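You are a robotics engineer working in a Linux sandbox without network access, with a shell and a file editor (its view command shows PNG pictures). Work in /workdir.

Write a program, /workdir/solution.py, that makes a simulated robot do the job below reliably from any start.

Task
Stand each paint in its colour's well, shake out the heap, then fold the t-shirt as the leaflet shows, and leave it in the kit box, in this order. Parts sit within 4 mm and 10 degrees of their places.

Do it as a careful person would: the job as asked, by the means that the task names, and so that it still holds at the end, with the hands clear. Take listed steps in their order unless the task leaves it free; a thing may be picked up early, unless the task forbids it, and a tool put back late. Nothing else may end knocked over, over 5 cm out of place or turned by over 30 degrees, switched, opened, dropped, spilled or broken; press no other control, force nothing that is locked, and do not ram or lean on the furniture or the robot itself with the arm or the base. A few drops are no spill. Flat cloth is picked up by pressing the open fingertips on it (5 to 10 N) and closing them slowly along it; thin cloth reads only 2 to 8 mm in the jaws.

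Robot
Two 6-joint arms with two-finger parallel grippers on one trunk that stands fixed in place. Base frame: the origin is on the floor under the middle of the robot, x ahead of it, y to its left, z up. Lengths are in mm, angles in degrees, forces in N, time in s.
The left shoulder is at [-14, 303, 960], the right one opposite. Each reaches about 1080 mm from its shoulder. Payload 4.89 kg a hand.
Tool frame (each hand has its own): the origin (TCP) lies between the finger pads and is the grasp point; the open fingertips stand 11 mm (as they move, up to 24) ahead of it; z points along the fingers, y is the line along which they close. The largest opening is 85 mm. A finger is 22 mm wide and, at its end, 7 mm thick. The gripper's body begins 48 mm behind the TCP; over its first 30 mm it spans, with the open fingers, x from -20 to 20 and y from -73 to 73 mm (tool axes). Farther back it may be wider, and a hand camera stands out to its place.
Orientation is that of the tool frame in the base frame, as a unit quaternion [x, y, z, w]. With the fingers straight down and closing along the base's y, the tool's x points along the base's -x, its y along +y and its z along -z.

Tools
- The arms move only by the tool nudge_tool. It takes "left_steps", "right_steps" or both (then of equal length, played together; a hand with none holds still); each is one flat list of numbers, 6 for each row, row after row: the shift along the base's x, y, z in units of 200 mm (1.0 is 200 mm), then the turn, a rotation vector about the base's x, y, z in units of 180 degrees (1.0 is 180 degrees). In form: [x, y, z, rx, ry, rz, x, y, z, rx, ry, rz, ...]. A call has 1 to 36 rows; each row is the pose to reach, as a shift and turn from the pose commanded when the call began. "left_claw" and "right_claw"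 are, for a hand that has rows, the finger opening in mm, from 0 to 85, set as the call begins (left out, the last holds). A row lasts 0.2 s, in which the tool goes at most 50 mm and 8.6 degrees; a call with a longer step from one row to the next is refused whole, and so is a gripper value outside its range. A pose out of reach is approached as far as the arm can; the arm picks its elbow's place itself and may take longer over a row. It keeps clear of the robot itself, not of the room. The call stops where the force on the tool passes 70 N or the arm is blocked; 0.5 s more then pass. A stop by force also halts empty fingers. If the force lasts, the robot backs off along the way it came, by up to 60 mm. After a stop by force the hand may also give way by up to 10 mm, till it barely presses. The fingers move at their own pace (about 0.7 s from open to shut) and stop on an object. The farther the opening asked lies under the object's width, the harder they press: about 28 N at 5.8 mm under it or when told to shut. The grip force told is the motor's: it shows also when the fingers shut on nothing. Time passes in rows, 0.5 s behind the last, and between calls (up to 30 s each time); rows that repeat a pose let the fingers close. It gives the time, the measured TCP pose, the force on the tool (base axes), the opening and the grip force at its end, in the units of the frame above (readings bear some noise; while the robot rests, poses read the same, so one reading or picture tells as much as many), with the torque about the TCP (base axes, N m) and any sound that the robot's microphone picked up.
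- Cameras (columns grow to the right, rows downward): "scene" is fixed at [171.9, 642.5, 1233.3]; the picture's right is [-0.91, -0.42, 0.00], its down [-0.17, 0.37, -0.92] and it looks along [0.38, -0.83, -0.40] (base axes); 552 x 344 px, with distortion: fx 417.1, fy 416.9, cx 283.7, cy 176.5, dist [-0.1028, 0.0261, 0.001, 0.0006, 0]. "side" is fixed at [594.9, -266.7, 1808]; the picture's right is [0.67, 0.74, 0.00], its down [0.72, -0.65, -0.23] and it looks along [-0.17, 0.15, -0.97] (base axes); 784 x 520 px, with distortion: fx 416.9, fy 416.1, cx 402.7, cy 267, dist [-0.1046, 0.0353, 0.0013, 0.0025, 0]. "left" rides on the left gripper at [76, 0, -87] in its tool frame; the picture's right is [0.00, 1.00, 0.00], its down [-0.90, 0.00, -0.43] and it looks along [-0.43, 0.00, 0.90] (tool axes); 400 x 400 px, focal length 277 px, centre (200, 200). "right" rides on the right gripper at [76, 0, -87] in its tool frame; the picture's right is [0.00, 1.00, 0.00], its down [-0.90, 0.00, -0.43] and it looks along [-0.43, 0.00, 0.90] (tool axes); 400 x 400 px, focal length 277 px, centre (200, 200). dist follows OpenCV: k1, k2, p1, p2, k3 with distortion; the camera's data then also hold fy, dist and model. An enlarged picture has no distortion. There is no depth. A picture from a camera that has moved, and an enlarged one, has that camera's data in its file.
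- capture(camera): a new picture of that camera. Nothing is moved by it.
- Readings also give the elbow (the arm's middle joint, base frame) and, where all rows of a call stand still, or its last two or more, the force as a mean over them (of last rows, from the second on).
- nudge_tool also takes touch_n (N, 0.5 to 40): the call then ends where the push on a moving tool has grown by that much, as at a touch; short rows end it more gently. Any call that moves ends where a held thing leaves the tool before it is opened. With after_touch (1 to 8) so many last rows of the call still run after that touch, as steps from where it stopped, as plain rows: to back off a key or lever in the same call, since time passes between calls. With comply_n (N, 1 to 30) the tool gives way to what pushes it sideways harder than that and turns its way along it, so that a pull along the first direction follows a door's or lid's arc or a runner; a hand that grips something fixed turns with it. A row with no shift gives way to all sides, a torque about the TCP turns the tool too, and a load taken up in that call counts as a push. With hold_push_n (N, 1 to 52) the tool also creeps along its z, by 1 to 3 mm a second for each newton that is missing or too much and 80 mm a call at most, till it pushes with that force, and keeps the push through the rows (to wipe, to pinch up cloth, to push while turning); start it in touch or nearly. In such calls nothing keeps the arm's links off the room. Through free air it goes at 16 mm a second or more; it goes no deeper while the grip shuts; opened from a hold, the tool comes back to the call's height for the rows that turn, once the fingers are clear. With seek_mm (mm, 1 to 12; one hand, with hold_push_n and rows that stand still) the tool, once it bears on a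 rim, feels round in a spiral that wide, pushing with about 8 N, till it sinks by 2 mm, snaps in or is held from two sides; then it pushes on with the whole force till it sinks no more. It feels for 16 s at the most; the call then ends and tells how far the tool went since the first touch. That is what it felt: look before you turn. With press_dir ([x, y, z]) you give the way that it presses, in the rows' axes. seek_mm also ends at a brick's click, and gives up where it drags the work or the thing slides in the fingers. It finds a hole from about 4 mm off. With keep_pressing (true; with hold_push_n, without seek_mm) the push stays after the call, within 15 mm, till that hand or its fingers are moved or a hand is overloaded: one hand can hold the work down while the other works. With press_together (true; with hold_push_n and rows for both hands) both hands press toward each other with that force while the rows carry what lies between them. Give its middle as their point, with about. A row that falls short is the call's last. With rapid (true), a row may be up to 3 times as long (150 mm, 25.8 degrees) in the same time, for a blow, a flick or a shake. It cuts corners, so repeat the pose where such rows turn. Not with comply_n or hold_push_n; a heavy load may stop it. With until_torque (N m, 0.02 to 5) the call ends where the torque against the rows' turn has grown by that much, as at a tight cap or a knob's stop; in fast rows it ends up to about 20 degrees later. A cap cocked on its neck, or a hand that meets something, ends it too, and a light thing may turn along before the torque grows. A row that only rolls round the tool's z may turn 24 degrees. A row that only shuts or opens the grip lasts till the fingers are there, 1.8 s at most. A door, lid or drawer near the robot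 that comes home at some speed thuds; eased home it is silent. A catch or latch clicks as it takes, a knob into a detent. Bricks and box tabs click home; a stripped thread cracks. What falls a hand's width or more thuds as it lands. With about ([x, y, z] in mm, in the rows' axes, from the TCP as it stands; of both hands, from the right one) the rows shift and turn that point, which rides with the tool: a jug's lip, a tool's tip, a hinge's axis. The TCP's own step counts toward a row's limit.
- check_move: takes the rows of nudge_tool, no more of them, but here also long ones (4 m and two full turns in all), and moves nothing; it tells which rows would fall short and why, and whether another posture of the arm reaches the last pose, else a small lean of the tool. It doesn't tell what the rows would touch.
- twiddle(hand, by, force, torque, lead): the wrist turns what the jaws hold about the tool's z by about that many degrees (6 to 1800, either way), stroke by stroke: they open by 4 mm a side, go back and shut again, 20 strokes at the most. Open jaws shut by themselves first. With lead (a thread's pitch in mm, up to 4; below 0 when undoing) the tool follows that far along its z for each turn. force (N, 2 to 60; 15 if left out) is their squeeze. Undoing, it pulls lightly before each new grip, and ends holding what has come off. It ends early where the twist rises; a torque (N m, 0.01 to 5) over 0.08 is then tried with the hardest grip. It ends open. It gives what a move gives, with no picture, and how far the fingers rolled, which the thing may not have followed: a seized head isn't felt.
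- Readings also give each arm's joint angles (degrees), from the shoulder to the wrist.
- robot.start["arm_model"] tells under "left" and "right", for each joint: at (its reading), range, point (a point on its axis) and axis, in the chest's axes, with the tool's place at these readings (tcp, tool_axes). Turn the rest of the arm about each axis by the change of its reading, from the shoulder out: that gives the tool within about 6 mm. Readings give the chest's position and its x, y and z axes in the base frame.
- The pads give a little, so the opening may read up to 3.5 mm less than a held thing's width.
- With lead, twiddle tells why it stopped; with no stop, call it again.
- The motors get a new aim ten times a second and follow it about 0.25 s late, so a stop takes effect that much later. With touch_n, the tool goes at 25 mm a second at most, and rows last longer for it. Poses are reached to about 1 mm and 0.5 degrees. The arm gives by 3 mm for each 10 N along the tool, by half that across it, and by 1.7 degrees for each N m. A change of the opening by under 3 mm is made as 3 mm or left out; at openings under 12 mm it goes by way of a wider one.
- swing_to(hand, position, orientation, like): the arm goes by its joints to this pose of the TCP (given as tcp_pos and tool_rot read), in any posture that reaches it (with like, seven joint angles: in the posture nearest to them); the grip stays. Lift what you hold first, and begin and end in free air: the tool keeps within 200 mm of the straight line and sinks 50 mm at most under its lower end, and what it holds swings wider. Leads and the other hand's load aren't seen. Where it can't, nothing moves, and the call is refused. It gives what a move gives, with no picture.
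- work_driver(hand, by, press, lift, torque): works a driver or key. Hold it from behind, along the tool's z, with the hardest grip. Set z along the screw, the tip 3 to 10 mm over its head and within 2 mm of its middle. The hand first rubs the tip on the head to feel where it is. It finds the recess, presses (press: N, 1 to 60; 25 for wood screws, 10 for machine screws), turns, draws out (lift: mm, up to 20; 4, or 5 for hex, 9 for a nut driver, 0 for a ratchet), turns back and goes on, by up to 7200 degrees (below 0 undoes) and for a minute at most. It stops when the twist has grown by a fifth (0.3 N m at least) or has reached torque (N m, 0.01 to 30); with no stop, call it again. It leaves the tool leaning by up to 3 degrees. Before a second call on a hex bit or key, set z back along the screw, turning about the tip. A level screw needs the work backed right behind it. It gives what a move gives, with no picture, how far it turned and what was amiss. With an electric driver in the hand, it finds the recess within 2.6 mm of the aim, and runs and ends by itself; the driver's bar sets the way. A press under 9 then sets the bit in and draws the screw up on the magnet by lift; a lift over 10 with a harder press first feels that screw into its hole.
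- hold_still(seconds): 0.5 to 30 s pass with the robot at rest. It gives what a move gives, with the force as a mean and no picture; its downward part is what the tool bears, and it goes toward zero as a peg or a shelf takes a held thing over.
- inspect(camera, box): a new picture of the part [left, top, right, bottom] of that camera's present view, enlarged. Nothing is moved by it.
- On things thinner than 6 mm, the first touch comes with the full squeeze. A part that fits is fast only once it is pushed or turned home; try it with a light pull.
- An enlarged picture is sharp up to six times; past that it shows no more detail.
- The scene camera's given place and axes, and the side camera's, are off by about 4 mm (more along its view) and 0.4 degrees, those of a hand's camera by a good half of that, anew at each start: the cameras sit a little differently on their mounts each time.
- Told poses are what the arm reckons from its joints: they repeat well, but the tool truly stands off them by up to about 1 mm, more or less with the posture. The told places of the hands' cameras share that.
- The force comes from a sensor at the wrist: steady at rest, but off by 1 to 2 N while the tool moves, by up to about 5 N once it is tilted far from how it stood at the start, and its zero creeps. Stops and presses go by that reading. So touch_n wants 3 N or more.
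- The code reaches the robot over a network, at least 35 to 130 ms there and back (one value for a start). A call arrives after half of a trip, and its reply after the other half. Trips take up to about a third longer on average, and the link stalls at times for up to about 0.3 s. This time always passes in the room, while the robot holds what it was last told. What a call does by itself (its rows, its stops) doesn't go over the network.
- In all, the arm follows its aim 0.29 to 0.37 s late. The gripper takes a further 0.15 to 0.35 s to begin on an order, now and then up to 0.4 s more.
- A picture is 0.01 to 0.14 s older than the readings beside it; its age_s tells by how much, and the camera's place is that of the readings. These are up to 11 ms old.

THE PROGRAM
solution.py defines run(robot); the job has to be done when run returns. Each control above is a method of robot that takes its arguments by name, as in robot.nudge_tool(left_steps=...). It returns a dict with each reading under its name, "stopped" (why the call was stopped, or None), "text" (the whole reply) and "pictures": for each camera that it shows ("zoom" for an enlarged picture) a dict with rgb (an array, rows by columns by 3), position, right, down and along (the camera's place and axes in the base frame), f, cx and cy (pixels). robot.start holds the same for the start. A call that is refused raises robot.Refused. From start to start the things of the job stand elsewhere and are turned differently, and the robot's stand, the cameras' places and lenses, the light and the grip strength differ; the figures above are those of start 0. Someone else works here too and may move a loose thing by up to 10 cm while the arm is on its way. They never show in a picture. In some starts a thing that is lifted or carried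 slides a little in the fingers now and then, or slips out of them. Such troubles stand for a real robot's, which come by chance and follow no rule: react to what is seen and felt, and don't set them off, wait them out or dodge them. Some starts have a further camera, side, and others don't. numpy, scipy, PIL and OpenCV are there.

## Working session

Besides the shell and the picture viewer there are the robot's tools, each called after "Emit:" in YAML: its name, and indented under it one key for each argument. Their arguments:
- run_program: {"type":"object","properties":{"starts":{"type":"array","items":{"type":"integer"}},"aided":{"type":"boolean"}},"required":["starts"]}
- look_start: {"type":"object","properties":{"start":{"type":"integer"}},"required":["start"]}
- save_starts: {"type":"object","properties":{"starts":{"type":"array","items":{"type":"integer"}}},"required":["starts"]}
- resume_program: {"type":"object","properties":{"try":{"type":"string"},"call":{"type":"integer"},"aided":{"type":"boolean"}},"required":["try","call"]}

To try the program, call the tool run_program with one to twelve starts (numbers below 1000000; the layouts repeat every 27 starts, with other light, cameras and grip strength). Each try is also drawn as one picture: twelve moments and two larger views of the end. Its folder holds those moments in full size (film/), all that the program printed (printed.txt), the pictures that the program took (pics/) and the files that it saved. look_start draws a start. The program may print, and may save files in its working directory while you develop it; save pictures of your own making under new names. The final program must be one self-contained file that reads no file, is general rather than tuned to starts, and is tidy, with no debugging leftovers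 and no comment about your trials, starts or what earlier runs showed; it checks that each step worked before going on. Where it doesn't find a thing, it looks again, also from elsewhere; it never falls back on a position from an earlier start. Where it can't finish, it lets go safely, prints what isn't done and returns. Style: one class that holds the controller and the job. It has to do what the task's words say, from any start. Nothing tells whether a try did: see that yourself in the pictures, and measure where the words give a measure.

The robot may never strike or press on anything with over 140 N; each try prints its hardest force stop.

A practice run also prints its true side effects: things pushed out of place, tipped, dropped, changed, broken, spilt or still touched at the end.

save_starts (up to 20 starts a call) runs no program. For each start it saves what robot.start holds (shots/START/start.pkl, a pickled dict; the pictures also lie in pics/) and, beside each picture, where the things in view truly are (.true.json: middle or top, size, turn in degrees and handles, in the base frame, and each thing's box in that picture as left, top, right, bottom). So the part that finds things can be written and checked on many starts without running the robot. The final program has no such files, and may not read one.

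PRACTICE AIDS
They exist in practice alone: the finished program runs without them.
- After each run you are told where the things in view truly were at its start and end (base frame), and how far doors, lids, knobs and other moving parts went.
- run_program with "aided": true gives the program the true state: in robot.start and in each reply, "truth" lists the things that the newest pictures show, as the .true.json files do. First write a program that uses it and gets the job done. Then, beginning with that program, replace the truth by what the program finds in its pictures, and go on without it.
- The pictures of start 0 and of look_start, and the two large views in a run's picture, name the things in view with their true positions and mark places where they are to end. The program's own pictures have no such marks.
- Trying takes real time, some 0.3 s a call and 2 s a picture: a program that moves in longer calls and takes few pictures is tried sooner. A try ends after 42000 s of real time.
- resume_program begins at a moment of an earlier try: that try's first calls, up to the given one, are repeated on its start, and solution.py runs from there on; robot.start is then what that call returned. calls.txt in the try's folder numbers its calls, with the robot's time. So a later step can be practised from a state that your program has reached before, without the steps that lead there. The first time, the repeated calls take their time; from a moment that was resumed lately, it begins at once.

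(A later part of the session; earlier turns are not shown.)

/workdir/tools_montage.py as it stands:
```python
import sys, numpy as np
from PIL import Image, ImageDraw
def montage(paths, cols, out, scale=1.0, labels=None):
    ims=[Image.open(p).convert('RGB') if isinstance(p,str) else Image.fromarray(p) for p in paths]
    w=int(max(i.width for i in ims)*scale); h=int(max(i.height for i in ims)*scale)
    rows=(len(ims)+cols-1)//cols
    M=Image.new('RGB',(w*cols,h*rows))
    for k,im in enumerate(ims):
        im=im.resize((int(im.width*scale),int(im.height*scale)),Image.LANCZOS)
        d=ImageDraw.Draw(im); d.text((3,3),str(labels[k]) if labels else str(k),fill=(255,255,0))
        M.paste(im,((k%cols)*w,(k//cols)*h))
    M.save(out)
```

View /workdir/view/a.png

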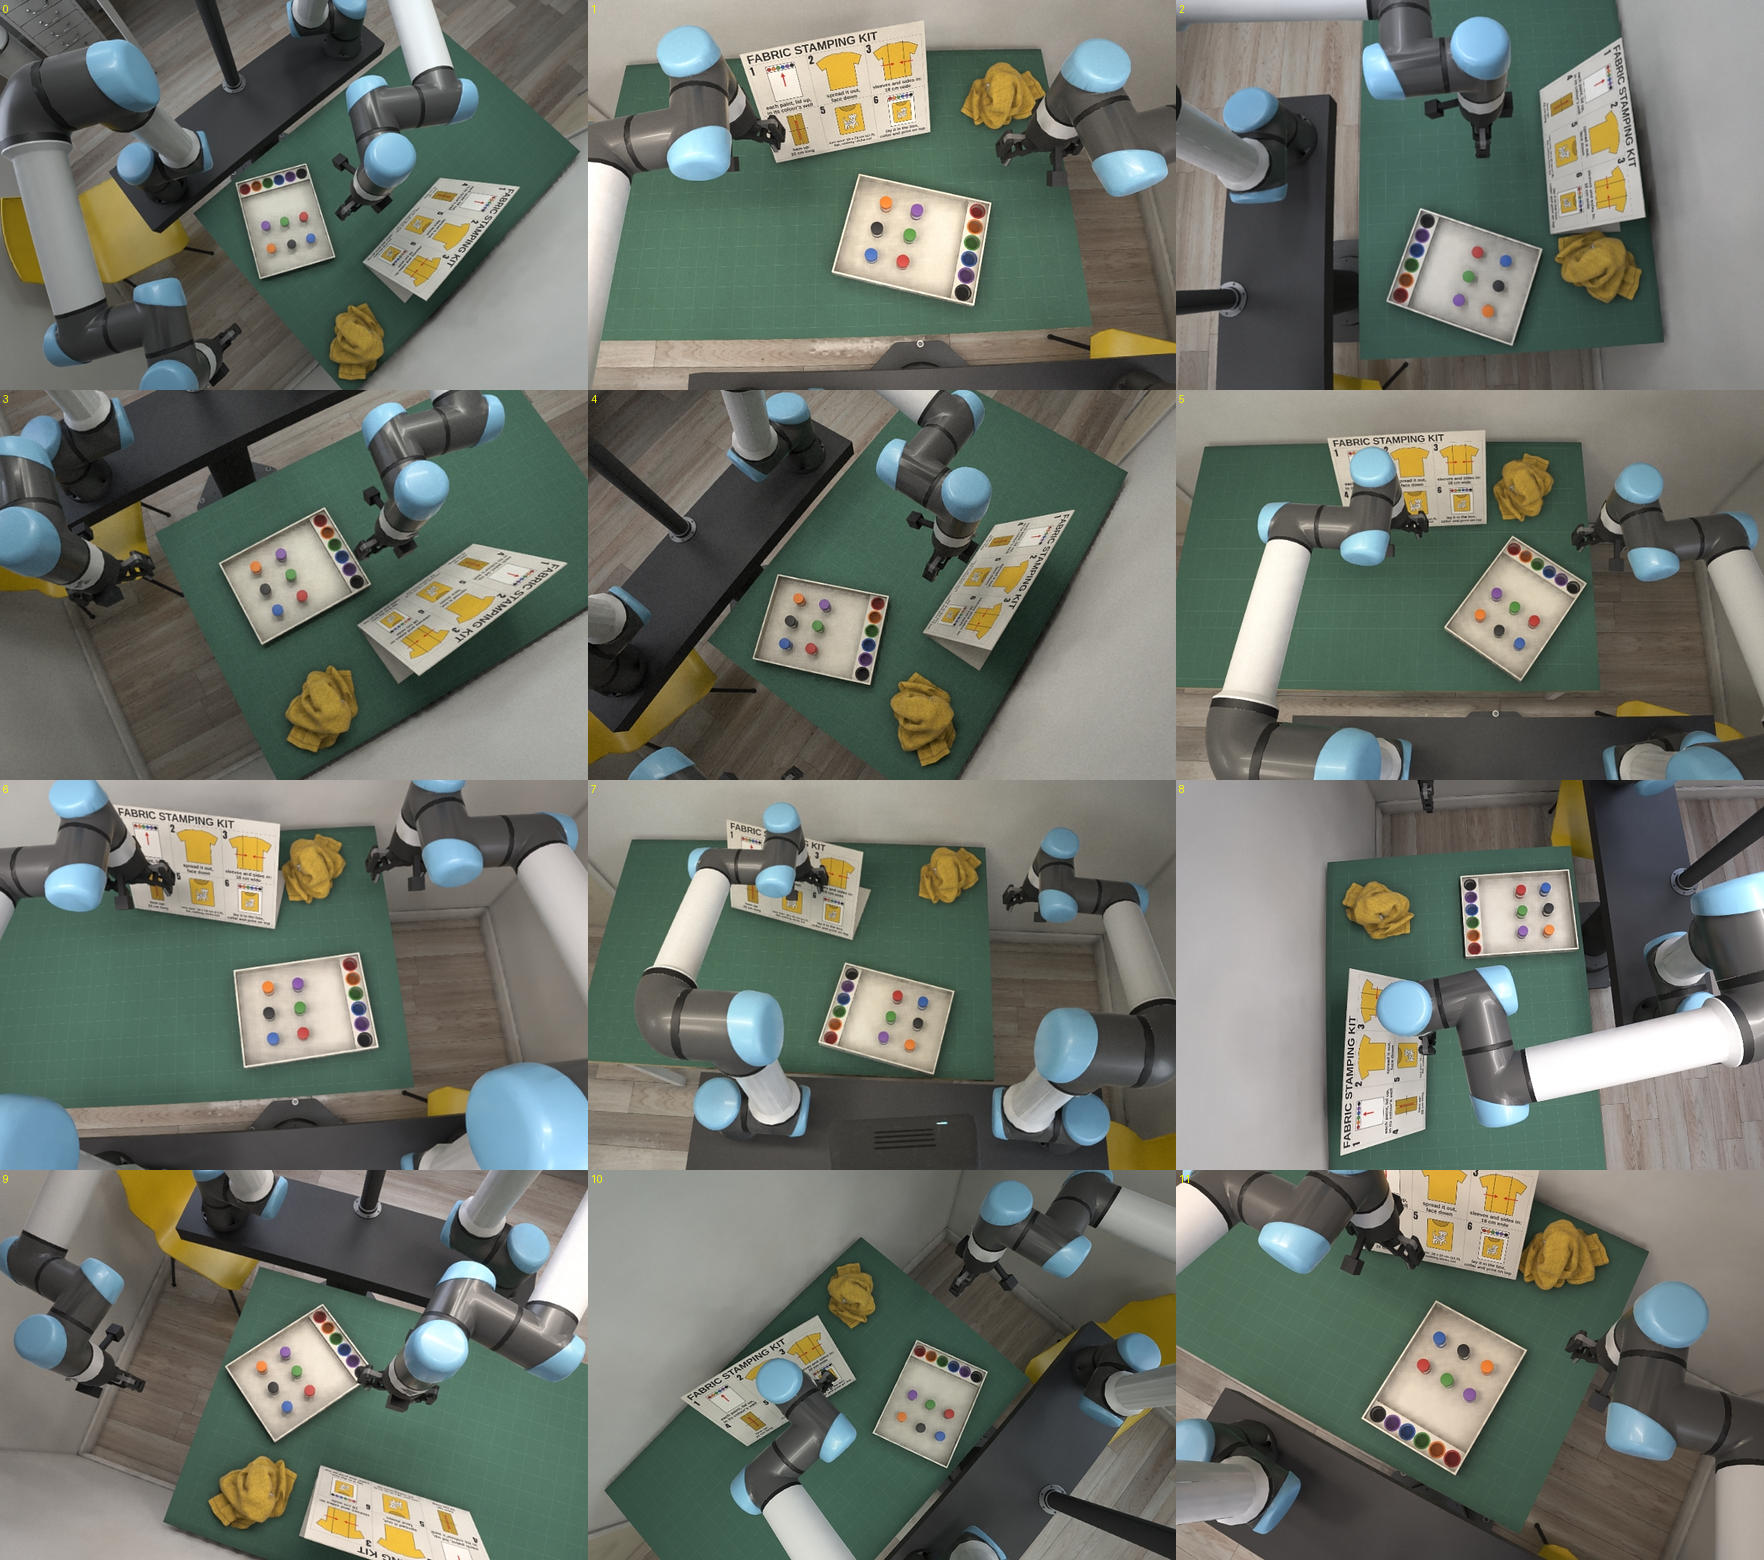

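```bash
cd /workdir; cat > solution.py <<'EOF'
import numpy as np, json
from PIL import Image
def run(robot):
    s=robot.start
    print(json.dumps(s.get('truth'),default=str)[:3000])
    r=robot.inspect(camera='side',box=[205,20,460,220])
    print(r['text']); print({k:v for k,v in r['pictures']['zoom'].items() if k!='rgb'}, r['pictures']['zoom']['rgb'].shape)
    r=robot.inspect(camera='side',box=[300,130,440,200])
    print({k:v for k,v in r['pictures']['zoom'].items() if k!='rgb'}, r['pictures']['zoom']['rgb'].shape)
    r=robot.inspect(camera='side',box=[485,65,615,185])
    r=robot.inspect(camera='side',box=[315,220,545,420])
    r=robot.inspect(camera='scene',box=[400,190,535,290])
    r=robot.nudge_tool(left_steps=[0,0,0.1,0,0,0])
    print(r['text']); print(r.keys(), r['pictures'].keys())
    r=robot.check_move(left_steps=[0,2.5,-1.4,0,0,0, 0,3.5,-1.4,0,0,0])
    print(r['text'],r.keys())
    r=robot.capture(camera='left')
    print(r['text'],r.keys())
EOF
```

```text
(no output)
```

Emit:
run_program:
  starts: [1]
  aided: true

```text
start 1: the program ran to its end; ended at 1 s after 8 calls; force stops 0; side effects: none; picture: runs/003_start1/film.png
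truly, at the start (base frame, mm): kit box middle [463.0, 46.0, 757.0], turned 165.0 degrees; red fabric paint middle [402.0, 75.0, 766.0], turned 165.0 degrees; orange fabric paint middle [549.0, 110.0, 766.0], turned 165.0 degrees; green fabric paint middle [466.0, 56.0, 766.0], turned 165.0 degrees; blue fabric paint middle [420.0, 149.0, 766.0], turned 165.0 degrees; purple fabric paint middle [526.0, 35.0, 766.0], turned 165.0 degrees; black fabric paint middle [485.0, 133.0, 766.0], turned 165.0 degrees; kit box inside top [470.0, 70.0, 745.0], turned 165.0 degrees; yellow t-shirt middle [858.0, -222.0, 772.0], its own corners (two of the hem, then the upper outer ends) [[781.0, -201.0, 741.0], [853.0, -217.0, 741.0], [873.0, -331.0, 741.0], [830.0, -132.0, 741.0]], the middle of its top edge [930.0, -270.0, 745.0], 21% lying open; stamping kit leaflet middle [816.0, 207.0, 873.0], turned -80.0 degrees
truly, at the end (base frame, mm): kit box middle [463.0, 46.0, 757.0], turned 165.0 degrees; red fabric paint middle [402.0, 75.0, 766.0], turned 165.0 degrees; orange fabric paint middle [549.0, 110.0, 766.0], turned 165.0 degrees; green fabric paint middle [466.0, 56.0, 766.0], turned 165.0 degrees; blue fabric paint middle [420.0, 149.0, 766.0], turned 165.0 degrees; purple fabric paint middle [526.0, 35.0, 766.0], turned 165.0 degrees; black fabric paint middle [485.0, 133.0, 766.0], turned 165.0 degrees; kit box inside top [470.0, 70.0, 745.0], turned 165.0 degrees; yellow t-shirt middle [858.0, -222.0, 772.0], its own corners (two of the hem, then the upper outer ends) [[781.0, -201.0, 741.0], [853.0, -217.0, 741.0], [873.0, -331.0, 741.0], [830.0, -132.0, 741.0]], the middle of its top edge [930.0, -270.0, 745.0], 21% lying open; stamping kit leaflet middle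 [816.0, 207.0, 873.0], turned -80.0 degrees
5.0, 788.0]}, {"name": "kit box inside", "top": [470.0, 70.0, 745.0], "size": [246.0, 278.0], "yaw": 165.0}, {"name": "yellow t-shirt", "centre": [858.0, -222.0, 772.0], "corners": [[778.0, -142.0, 744.0], [866.0, -349.0, 748.0], [938.0, -295.0, 742.0], [822.0, -105.0, 743.0]], "top_z": 851.0, "own_corners": [[781.0, -201.0, 741.0], [853.0, -217.0, 741.0], [873.0, -331.0, 741.0], [830.0, -132.0, 741.0]], "lies_open": 0.21, "neck": [930.0, -270.0, 745.0]}, {"name": "stamping kit leaflet", "centre": [816.0, 207.0, 873.0], "size": [420.0, 193.0, 265.0], "yaw": -80.0, "tilt": 0, "foot_top_z": [740.0, 1005.0]}]
2.49 times; it has an f, cx and cy of its own
{'position': array([ 216.1,  112.9, 1763.6]), 'right': array([-0.0338, -0.9994,  0.    ]), 'down': array([-0.9458,  0.032 , -0.3232]), 'along': array([ 0.3231, -0.0109, -0.9463]), 'f': 1398.0, 'cx': 574.6, 'cy': 637.8, 'age_s': 0.076} (521, 784, 3)
{'position': array([ 216.1,  112.9, 1763.6]), 'right': array([-0.0338, -0.9994,  0.    ]), 'down': array([-0.9458,  0.032 , -0.3232]), 'along': array([ 0.3231, -0.0109, -0.9463]), 'f': 3117.2, 'cx': 576.5, 'cy': 831.5, 'age_s': 0.07} (521, 784, 3)
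t: 1.1
left_tcp_pos: [581.9, 362.5, 1061.5]
left_tool_rot: [0.0, 1.0, 0.001, 0.0]
left_force: [-0.1, -0.3, -0.1]
left_wrist_torque: [0.04, -0.02, 0.0]
left_opening: 85.1
left_grip_force: 0.0
left_joint angles: [-8.5, 3.3, 0.0, 98.6, 101.9, 90.1, -8.5]
left_elbow: [84.9, 416.9, 1383.9]
right_tcp_pos: [537.2, -161.4, 1046.1]
right_tool_rot: [-0.001, 1.0, 0.0, 0.001]
right_force: [0.1, 0.1, 0.0]
right_wrist_torque: [-0.02, 0.01, 0.01]
right_opening: 85.1
right_grip_force: 0.0
right_joint angles: [14.2, 6.1, 0.0, 97.9, 104.1, 90.0, 14.1]
right_elbow: [102.2, -402.0, 1382.9]
left joints allow a turn about the tool's z of: [160.0, -180.0]
chest position: [0.0, -0.2, 960.1]
chest axes: [[1.0, 0.0, 0.0], [0.0, 1.0, 0.0], [0.0, 0.0, 1.0]]
dict_keys(['stopped', 'text', 't', 'left_tcp_pos', 'left_tool_rot', 'left_force', 'left_wrist_torque', 'left_opening', 'left_grip_force', 'left_joint angles', 'left_elbow', 'right_tcp_pos', 'right_tool_rot', 'right_force', 'right_wrist_torque', 'right_opening', 'right_grip_force', 'right_joint angles', 'right_elbow', "left joints allow a turn about the tool's z of", 'chest position', 'chest axes', 'truth', 'pictures']) dict_keys([])
every row is in reach dict_keys(['stopped', 'text', 'every row is in reach', 'truth', 'pictures'])
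taken dict_keys(['stopped', 'text', 'taken', 'truth', 'pictures'])
```

```bash
cd /workdir; ls -R runs | head -60; cat runs/003_start1/calls.txt; head -c 1500 runs/003_start1/printed.txt
```

```text
runs:
003_start1

runs/003_start1:
calls.txt
film
film.png
pics
printed.txt
solution.py

runs/003_start1/film:
00_0s.png
01_0s.png
02_0s.png
03_0s.png
04_0s.png
05_0s.png
06_1s.png
07_1s.png
08_1s.png
09_1s.png
10_1s.png
11_1s.png

runs/003_start1/pics:
000_left.json
000_left.png
000_right.json
000_right.png
000_scene.json
000_scene.png
000_side.json
000_side.png
001_zoom.json
001_zoom.png
002_zoom.json
002_zoom.png
003_zoom.json
003_zoom.png
004_zoom.json
004_zoom.png
005_zoom.json
005_zoom.png
008_left.json
008_left.png
1 0.1 s inspect
2 0.1 s inspect
3 0.2 s inspect
4 0.2 s inspect
5 0.2 s inspect
6 1.1 s nudge_tool
7 1.2 s check_move
8 1.2 s capture
[{"name": "kit box", "centre": [463.0, 46.0, 757.0], "size": [256.0, 338.0, 34.0], "yaw": 165.0, "tilt": 0, "foot_top_z": [740.0, 774.0]}, {"name": "red fabric paint", "centre": [402.0, 75.0, 766.0], "size": [30.0, 30.0, 43.0], "yaw": 165.0, "tilt": 0, "foot_top_z": [745.0, 788.0]}, {"name": "orange fabric paint", "centre": [549.0, 110.0, 766.0], "size": [30.0, 30.0, 43.0], "yaw": 165.0, "tilt": 0, "foot_top_z": [745.0, 788.0]}, {"name": "green fabric paint", "centre": [466.0, 56.0, 766.0], "size": [30.0, 30.0, 43.0], "yaw": 165.0, "tilt": 0, "foot_top_z": [745.0, 788.0]}, {"name": "blue fabric paint", "centre": [420.0, 149.0, 766.0], "size": [30.0, 30.0, 43.0], "yaw": 165.0, "tilt": 0, "foot_top_z": [745.0, 788.0]}, {"name": "purple fabric paint", "centre": [526.0, 35.0, 766.0], "size": [30.0, 30.0, 43.0], "yaw": 165.0, "tilt": 0, "foot_top_z": [745.0, 788.0]}, {"name": "black fabric paint", "centre": [485.0, 133.0, 766.0],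 "size": [30.0, 30.0, 43.0], "yaw": 165.0, "tilt": 0, "foot_top_z": [745.0, 788.0]}, {"name": "kit box inside", "top": [470.0, 70.0, 745.0], "size": [246.0, 278.0], "yaw": 165.0}, {"name": "yellow t-shirt", "centre": [858.0, -222.0, 772.0], "corners": [[778.0, -142.0, 744.0], [866.0, -349.0, 748.0], [938.0, -295.0, 742.0], [822.0, -105.0, 743.0]], "top_z": 851.0, "own_corners": [[781.0, -201.0, 741.0], [853.0, -217.0, 741.0], [873.0, -331.0, 741.0], [830.0, -132.0, 741.0]], "lies_open": 0.21, "neck": [930.0, -270.0, 745.0]}, {"name": "stamping kit leaflet"
```

View /workdir/runs/003_start1/film.png

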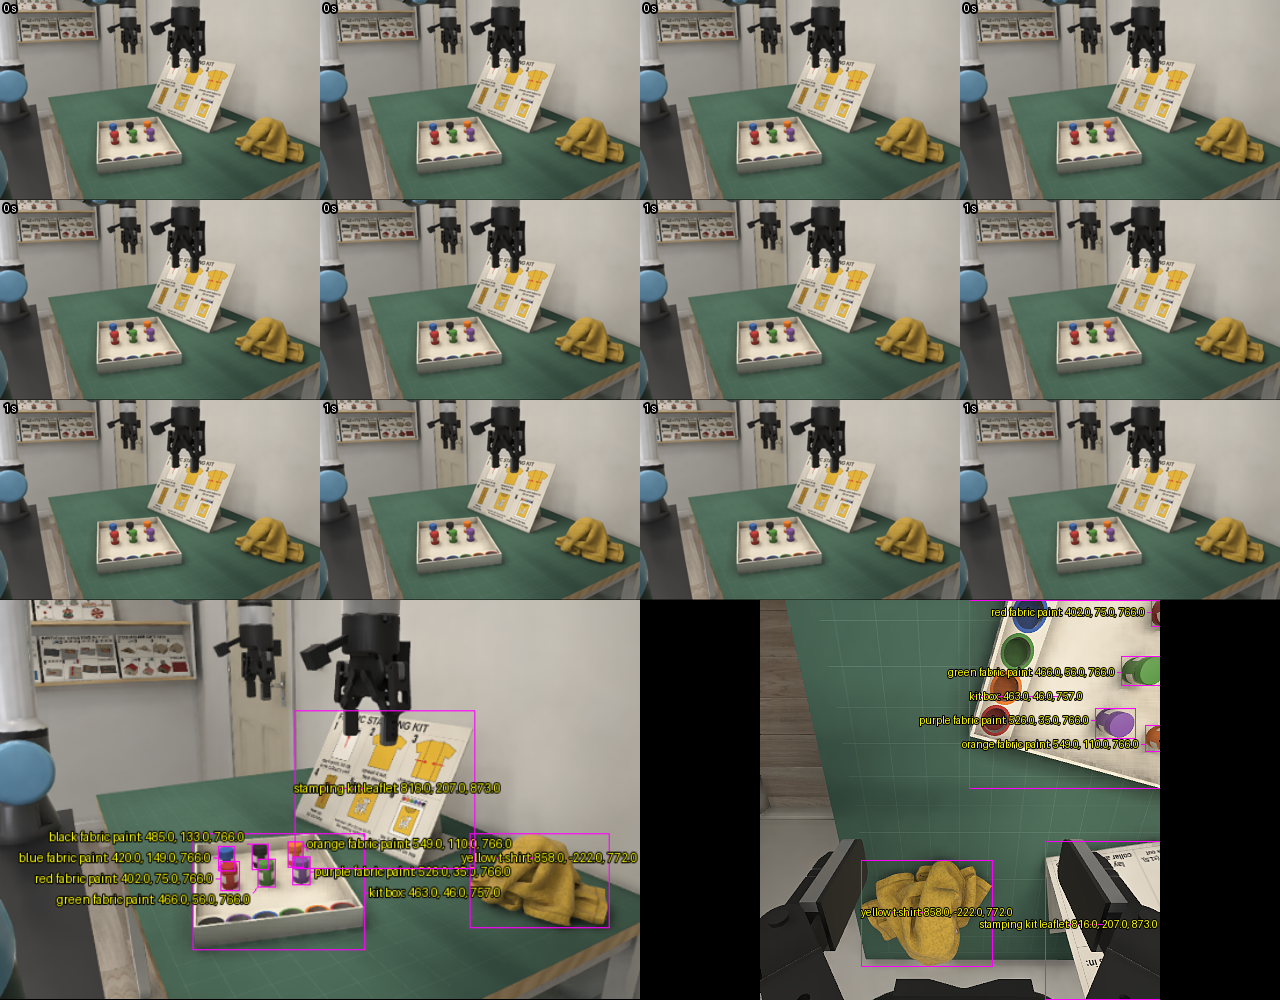

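```bash
cd /workdir; python3 -c "
from tools_montage import montage
montage([f'runs/003_start1/pics/00{i}_zoom.png' for i in range(1,6)],2,'view/a.png',1.0)"
```

```text
(no output)
```

View /workdir/view/a.png

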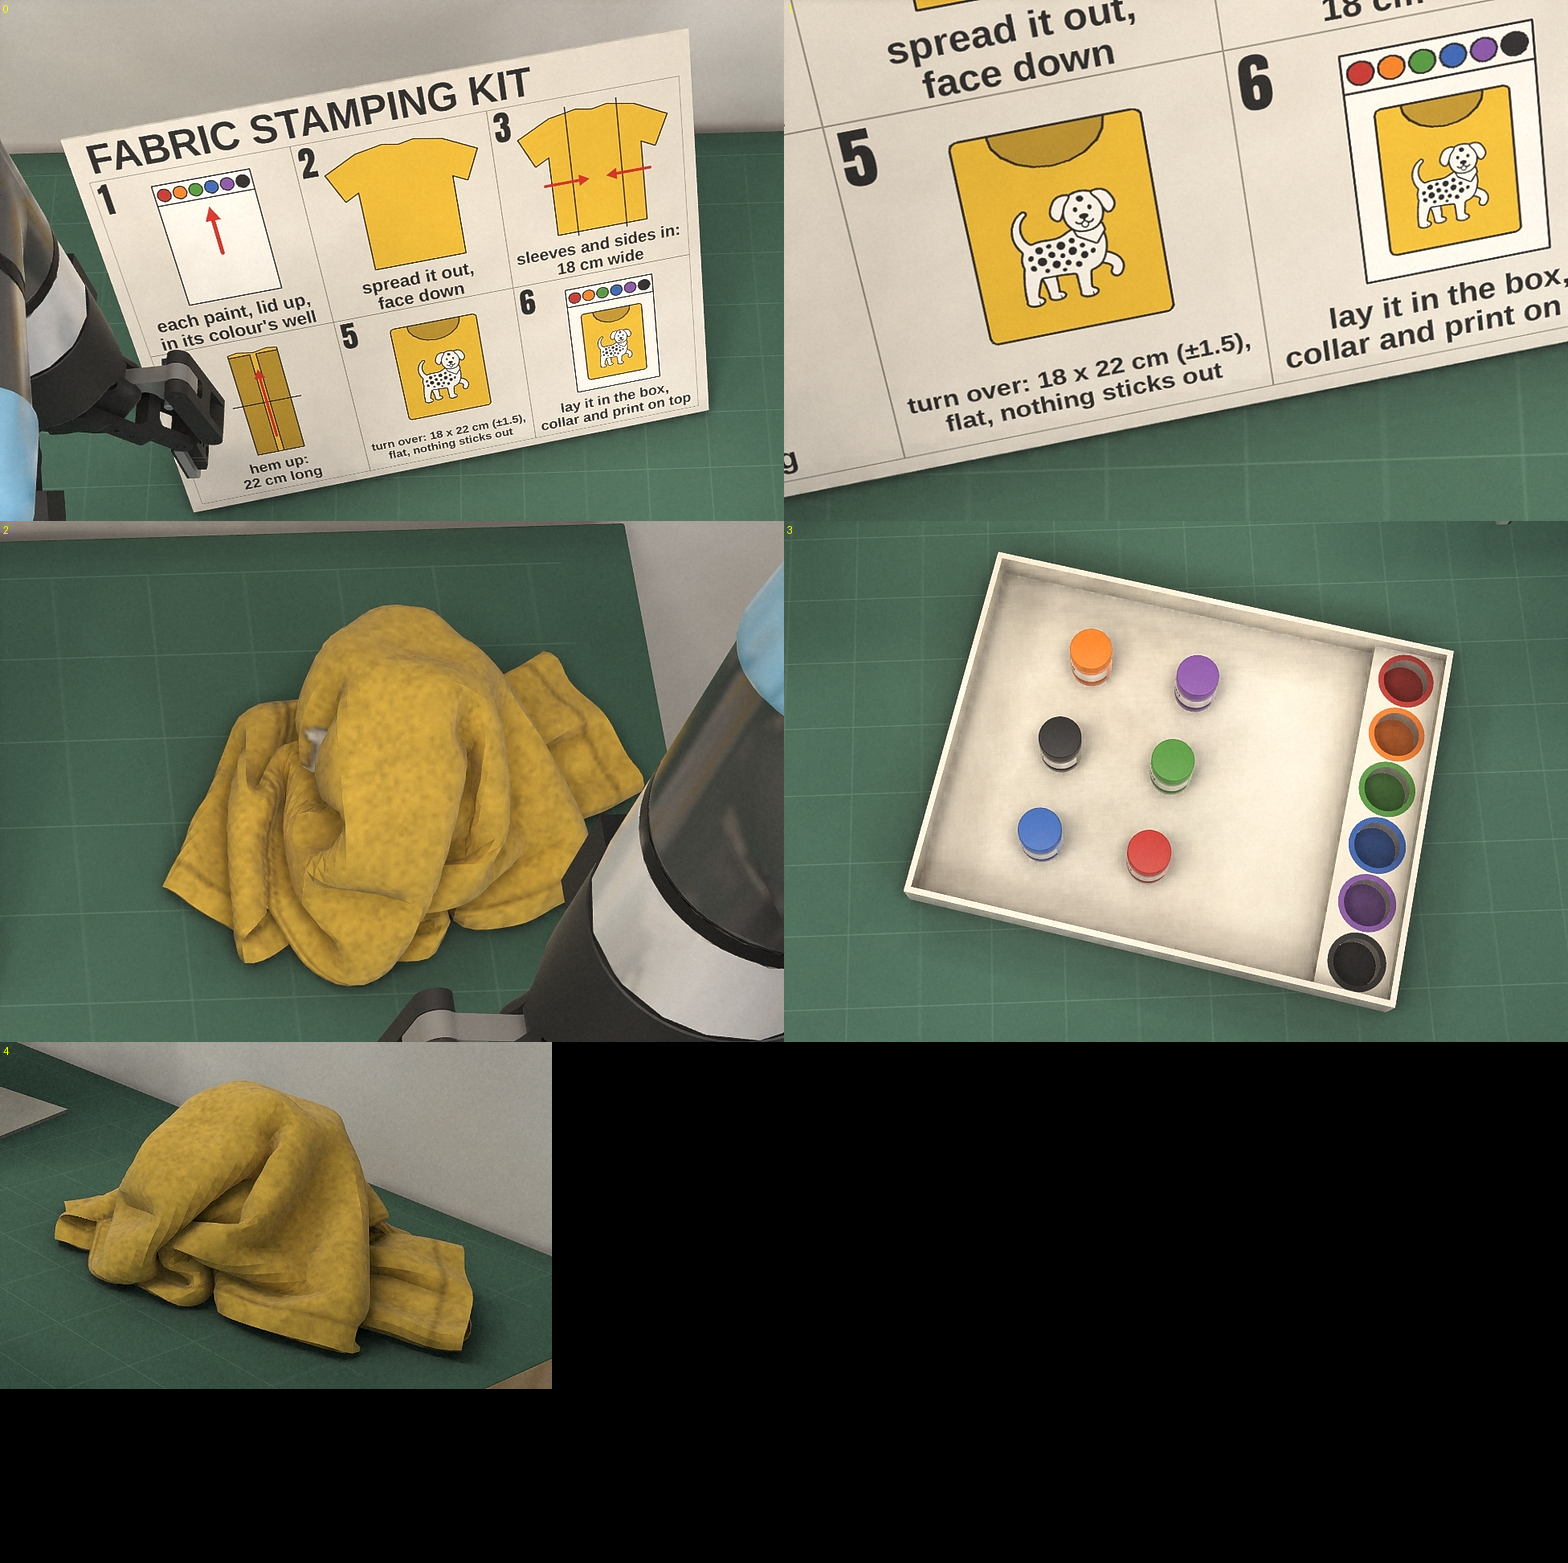

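```bash
cd /workdir; cat > geo.py <<'EOF'
import numpy as np, cv2, json, os, pickle
from PIL import Image
def project(c,P):
    P=np.asarray(P,float); d=P-np.asarray(c['position'])
    z=d@np.asarray(c['along']); x=d@np.asarray(c['right'])/z; y=d@np.asarray(c['down'])/z
    r2=x*x+y*y
    if c.get('dist') is not None:
        k1,k2,p1,p2,k3=c['dist']; k=1+k1*r2+k2*r2**2+k3*r2**3
        x,y=x*k+2*p1*x*y+p2*(r2+2*x*x), y*k+p1*(r2+2*y*y)+2*p2*x*y
    u=c['f']*x+c['cx']; v=c.get('fy',c['f'])*y+c['cy']
    bad=(z<=1)|(r2>3)
    return np.stack([np.where(bad,-1e4,u),np.where(bad,-1e4,v)],-1)
def ortho(c,x0,x1,y0,y1,z=740,res=2.):
    xs=np.arange(x1,x0,-res); ys=np.arange(y1,y0,-res)
    X,Y=np.meshgrid(xs,ys,indexing='ij')
    uv=project(c,np.stack([X,Y,np.full_like(X,z)],-1)).astype(np.float32)-0.5
    return cv2.remap(c['rgb'],uv[...,0],uv[...,1],cv2.INTER_LINEAR)
def loadpic(p):
    c=json.load(open(p.replace('.png','.json'))); c['rgb']=np.array(Image.open(p).convert('RGB')); return c
def truth(i):
    T={}
    for c in ['scene','side','left','right']:
        p=f'shots/{i}/pics/000_{c}.true.json'
        if os.path.exists(p):
            for t in json.load(open(p))['things']: T[t['name']]=t
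    return T
EOF
python3 -c "
from geo import *
from tools_montage import montage
ims=[]
for i in range(27):
    d=pickle.load(open(f'shots/{i}/start.pkl','rb'))
    res=4.5
    im=ortho(d['pictures']['side'],100,1200,-500,1300,740,res).copy()
    for x in range(200,1200,200): cv2.line(im,(0,int((1200-x)/res)),(999,int((1200-x)/res)),(255,255,255),1) if 0 else [cv2.circle(im,(int((1300-y)/res),int((1200-x)/res)),1,(255,255,255) if y else (255,0,0),-1) for y in range(-400,1300,200)]
    T=truth(i)
    for n in ['kit box','stamping kit leaflet']:
        t=T[n]; a=np.radians(t['yaw']); R=np.array([[np.cos(a),-np.sin(a)],[np.sin(a),np.cos(a)]])
        q=np.array([[1,1],[1,-1],[-1,-1],[-1,1]])*np.array(t['size'][:2])/2@R.T+t['centre'][:2]
        cv2.polylines(im,[np.int32(np.c_[(1300-q[:,1])/res,(1200-q[:,0])/res])],True,(255,0,255),1)
    ims.append(im)
montage(ims,4,'view/a.png')
"
```

```text
(no output)
```

View /workdir/view/a.png

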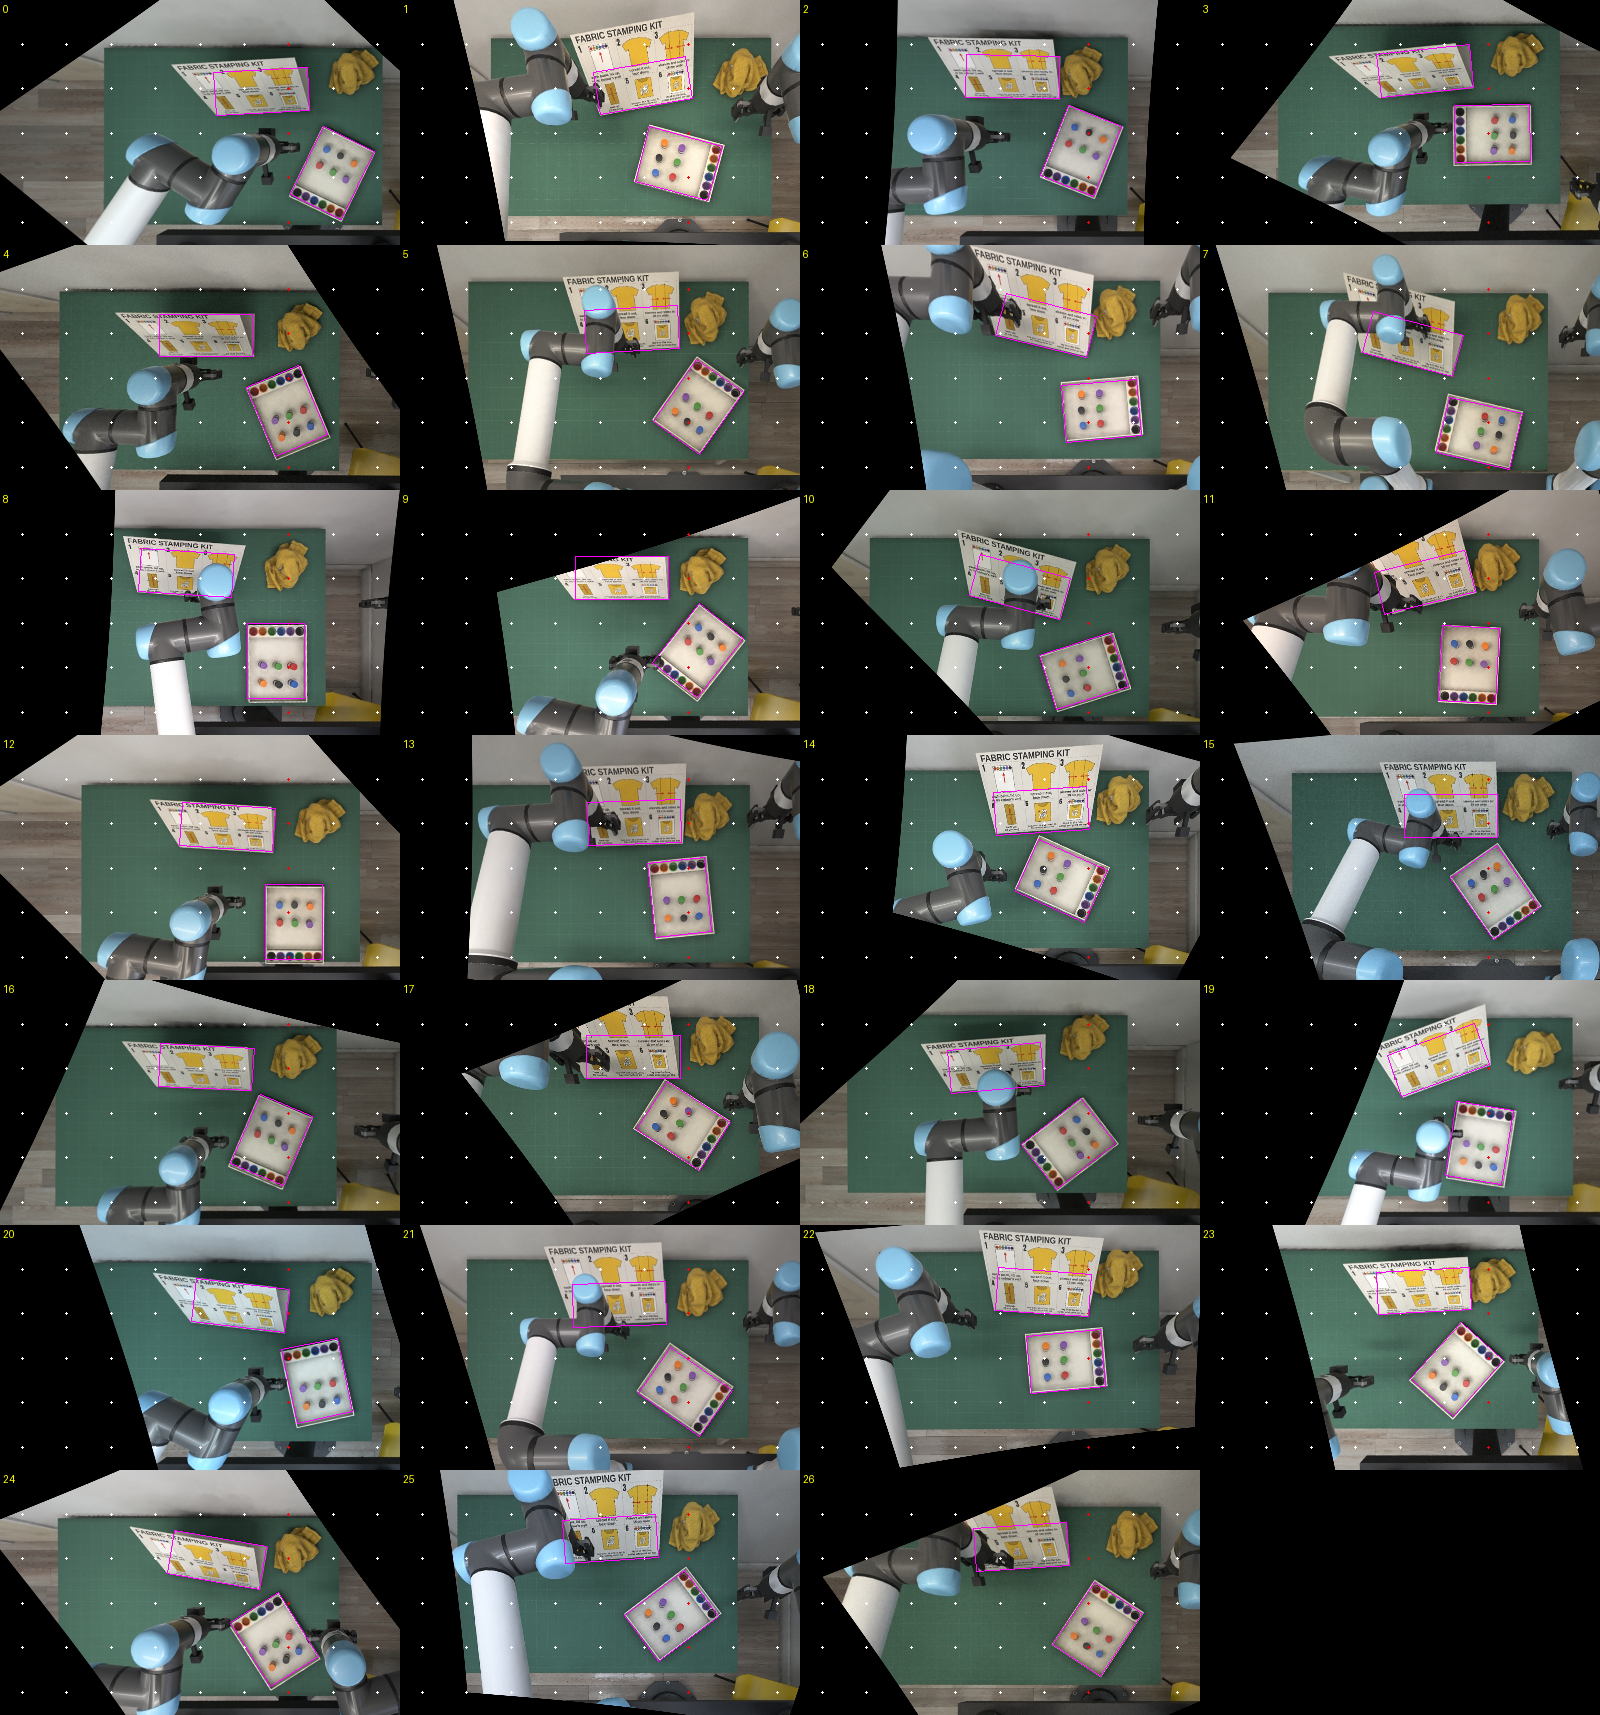

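```bash
cd /workdir; which gcc cc g++ clang tcc; python3 -c "import numba" ; python3 -c "import torch"; python3 -c "import sklearn"; python3 -c "import matplotlib"; pip list 2>/dev/null | head -30
cat > core0.py <<'EOF'
import numpy as np, cv2, time
from scipy.spatial.transform import Rotation as Rot
A=lambda *v: np.array(v,float)
UP=A(0,0,1)
def unit(v):
    v=np.asarray(v,float); return v/np.linalg.norm(v)
def heading(a): return A(np.cos(np.radians(a)),np.sin(np.radians(a)),0)
def turn(axis,a): return Rot.from_rotvec(unit(axis)*np.radians(a)).as_matrix()
DOWN=np.diag([-1.,1,-1])
def tool(yaw=0,lean=0,toward=None):
    R=turn(UP,yaw)@DOWN
    if lean: R=turn(np.cross(heading(yaw if toward is None else toward),UP),lean)@R
    return R
def ik(hand,p,R):
    M=np.diag([1.,1 if hand=='left' else -1,1])
    z=M@R[:,2]; x=M@R[:,0]; w=M@np.asarray(p,float)-242*z-A(60,420,960)
    r=np.hypot(w[0],w[1])
    if r<140: return None
    phi=np.arctan2(w[1],w[0])+np.arcsin(134/r)
    u=A(np.cos(phi),np.sin(phi),0); n=np.cross(UP,u)
    a=unit(np.cross(z,n)); w1=w-100*a
    d=np.hypot(w1@u,w1[2])
    c=(d*d-425**2-392**2)/(2*425*392)
    if abs(c)>1: return None
    q3=np.arccos(c); q1=np.arctan2(w1@u,w1[2])-np.arctan2(392*np.sin(q3),425+392*np.cos(q3))
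    q4=q1+q3+np.pi/2-np.arctan2(a@u,a[2])
    q5=np.arccos(z@n)
    q6=np.arctan2(np.cross(-a,x)@-z,-a@x)
    return np.degrees([-phi,q1,q3,q4,q5,q6]),817-d
class Core:
    def __init__(self,robot):
        self.robot=robot; self.state=robot.start; self.t0=time.time()
    def call(self,name,**kw):
        r=getattr(self.robot,name)(**kw)
        if 'left_tcp_pos' in r: self.state=r
        if r.get('truth'): self.truth={t['name']:t for t in r['truth']}
        if r.get('stopped'): print('  stopped:',r['stopped'])
        return r
    def pos(self,h): return np.array(self.state[h+'_tcp_pos'],float)
    def rot(self,h): return Rot.from_quat(self.state[h+'_tool_rot']).as_matrix()
    def log(self,s):
        st=self.state
        print(f"[{st['t']:.1f}s real {time.time()-self.t0:.0f}] {s} L{st['left_tcp_pos']} o{st['left_opening']} F{st['left_force']} R{st['right_tcp_pos']} o{st['right_opening']} F{st['right_force']}")
    def shirt(self):
        t=getattr(self,'truth',{}).get('yellow t-shirt')
        if t: print('    shirt',t['own_corners'],t['neck'],t['lies_open'],t['top_z'])
        return t
    def play(self,paths,claws={},**kw):
        n=len(next(iter(paths.values())))
        for i in range(0,n,36):
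            args=dict(kw)
            for h,path in paths.items():
                p0,R0=self.pos(h),self.rot(h)
                args[h+'_steps']=[float(v) for p,R in path[i:i+36] for v in (*((p-p0)/200),*(Rot.from_matrix(R@R0.T).as_rotvec()/np.pi))]
                if h in claws: args[h+'_claw']=float(claws[h])
            r=self.call('nudge_tool',**args)
            if r['stopped']: break
        return r
    def move(self,goals,step=40,claws={},rest=0,**kw):
        goals={h:(g if isinstance(g,list) else [g]) for h,g in goals.items()}
        at={h:(self.pos(h),self.rot(h)) for h in goals}; paths={h:[] for h in goals}
        for k in range(max(map(len,goals.values()))):
            legs={}
            for h,g in goals.items():
                p,R=g[min(k,len(g)-1)]
                p=at[h][0] if p is None else np.asarray(p,float); R=at[h][1] if R is None else R
                legs[h]=(p,R,Rot.from_matrix(R@at[h][1].T).as_rotvec())
            n=int(np.ceil(max(max(np.linalg.norm(p-at[h][0])/step,np.degrees(np.linalg.norm(v))/7.5,1e-3) for h,(p,R,v) in legs.items())))
            for h,(p,R,v) in legs.items():
                paths[h]+=[(at[h][0]+(p-at[h][0])*f,Rot.from_rotvec(v*f).as_matrix()@at[h][1]) for f in np.arange(1,n+1)/n]
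                at[h]=(p,R)
        for h in paths: paths[h]+=[paths[h][-1]]*rest
        return self.play(paths,claws,**kw)
    def still(self,h,rows=1,claw=None,**kw):
        if claw is not None: kw[h+'_claw']=float(claw)
        return self.call('nudge_tool',**{h+'_steps':[0.]*6*rows},**kw)
    def snap(self,cam): return self.call('capture',camera=cam)['pictures'][cam]
    def zoom(self,cam,box): return self.call('inspect',camera=cam,box=[int(b) for b in box])['pictures']['zoom']
EOF
cat > exp.py <<'EOF'
def run(robot):
    c=Core(robot); c.truth={t['name']:t for t in robot.start['truth']}
    t=c.shirt()
    p=np.array(t['own_corners'][2]); ctr=np.array(t['centre'])
    g=p+unit((ctr-p)*[1,1,0])*20
    R=tool(0)
    c.move({'right':(A(g[0]-30,g[1],1000),R),'left':(A(450,600,1100),tool(0))}); c.log('above')
    c.snap('right')
    c.move({'right':(A(g[0],g[1],800),R)},claws={'right':40}); c.log('near')
    c.snap('right')
    r=c.move({'right':(A(g[0],g[1],750),R)},step=5,touch_n=5); c.log('touch'); print(r['text'])
    r=c.still('right',8,claw=0,hold_push_n=7); c.log('pinch'); print(r['text'])
    c.snap('right'); c.snap('scene')
    c.move({'right':(A(g[0]-60,g[1],1000),R)}); c.log('lift'); c.snap('scene'); c.shirt()
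    c.move({'right':[(A(650,-250,1350),R),(A(450,150,1400),tool(40,30))]}); c.log('lift'); c.snap('side'); c.shirt()
    c.move({'left':(A(450,650,1100),tool(-90,50))}); c.log('look'); c.snap('left'); c.snap('scene'); c.shirt()
    p=c.pos('right'); R=c.rot('right')
    c.play({'right':[(p+A(0,0,z),R) for z in [-120,-120,0,0]*3]},rapid=True); c.log('shaken'); c.snap('left'); c.shirt()
    c.call('hold_still',seconds=3); c.log('rest'); c.snap('left'); c.shirt()
EOF
cat core0.py exp.py > solution.py
python3 -c "
from core0 import *
print(ik('left',[557.9,-53,1081.5],DOWN), ik('right',[589.1,-524.8,1054.2],DOWN))
print(ik('right',A(450,150,1400),tool(40,30)), ik('left',A(450,650,1100),tool(-90,50)), tool(0,30)[:,2])
"
```

```text
(array([32.27914396, 25.36948806, 67.63034065, 92.99982871, 90.        ,
       32.27914396]), np.float64(137.95765901655284)) (array([-25.58853758,   5.43043634,  97.37638629, 102.80682263,
        90.        , -25.58853758]), np.float64(277.0828849342438))
(array([45.39223261, 18.25159788, 41.72714193, 89.86882787, 87.30687032,
        4.67325564]), np.float64(53.47933032862784)) (array([ -60.40743984,   12.936546  ,   83.90528603,   50.82055616,
        112.22810661, -159.94570381]), np.float64(208.99866621848946)) [ 0.5        0.        -0.8660254]
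which: no gcc in (/usr/local/sbin:/usr/local/bin:/usr/sbin:/usr/bin:/sbin:/bin)
which: no cc in (/usr/local/sbin:/usr/local/bin:/usr/sbin:/usr/bin:/sbin:/bin)
which: no g++ in (/usr/local/sbin:/usr/local/bin:/usr/sbin:/usr/bin:/sbin:/bin)
which: no clang in (/usr/local/sbin:/usr/local/bin:/usr/sbin:/usr/bin:/sbin:/bin)
which: no tcc in (/usr/local/sbin:/usr/local/bin:/usr/sbin:/usr/bin:/sbin:/bin)
Traceback (most recent call last):
  File "<string>", line 1, in <module>
    import numba
ModuleNotFoundError: No module named 'numba'
Traceback (most recent call last):
  File "<string>", line 1, in <module>
    import torch
ModuleNotFoundError: No module named 'torch'
Traceback (most recent call last):
  File "<string>", line 1, in <module>
    import sklearn
ModuleNotFoundError: No module named 'sklearn'
Traceback (most recent call last):
  File "<string>", line 1, in <module>
    import matplotlib
ModuleNotFoundError: No module named 'matplotlib'
```

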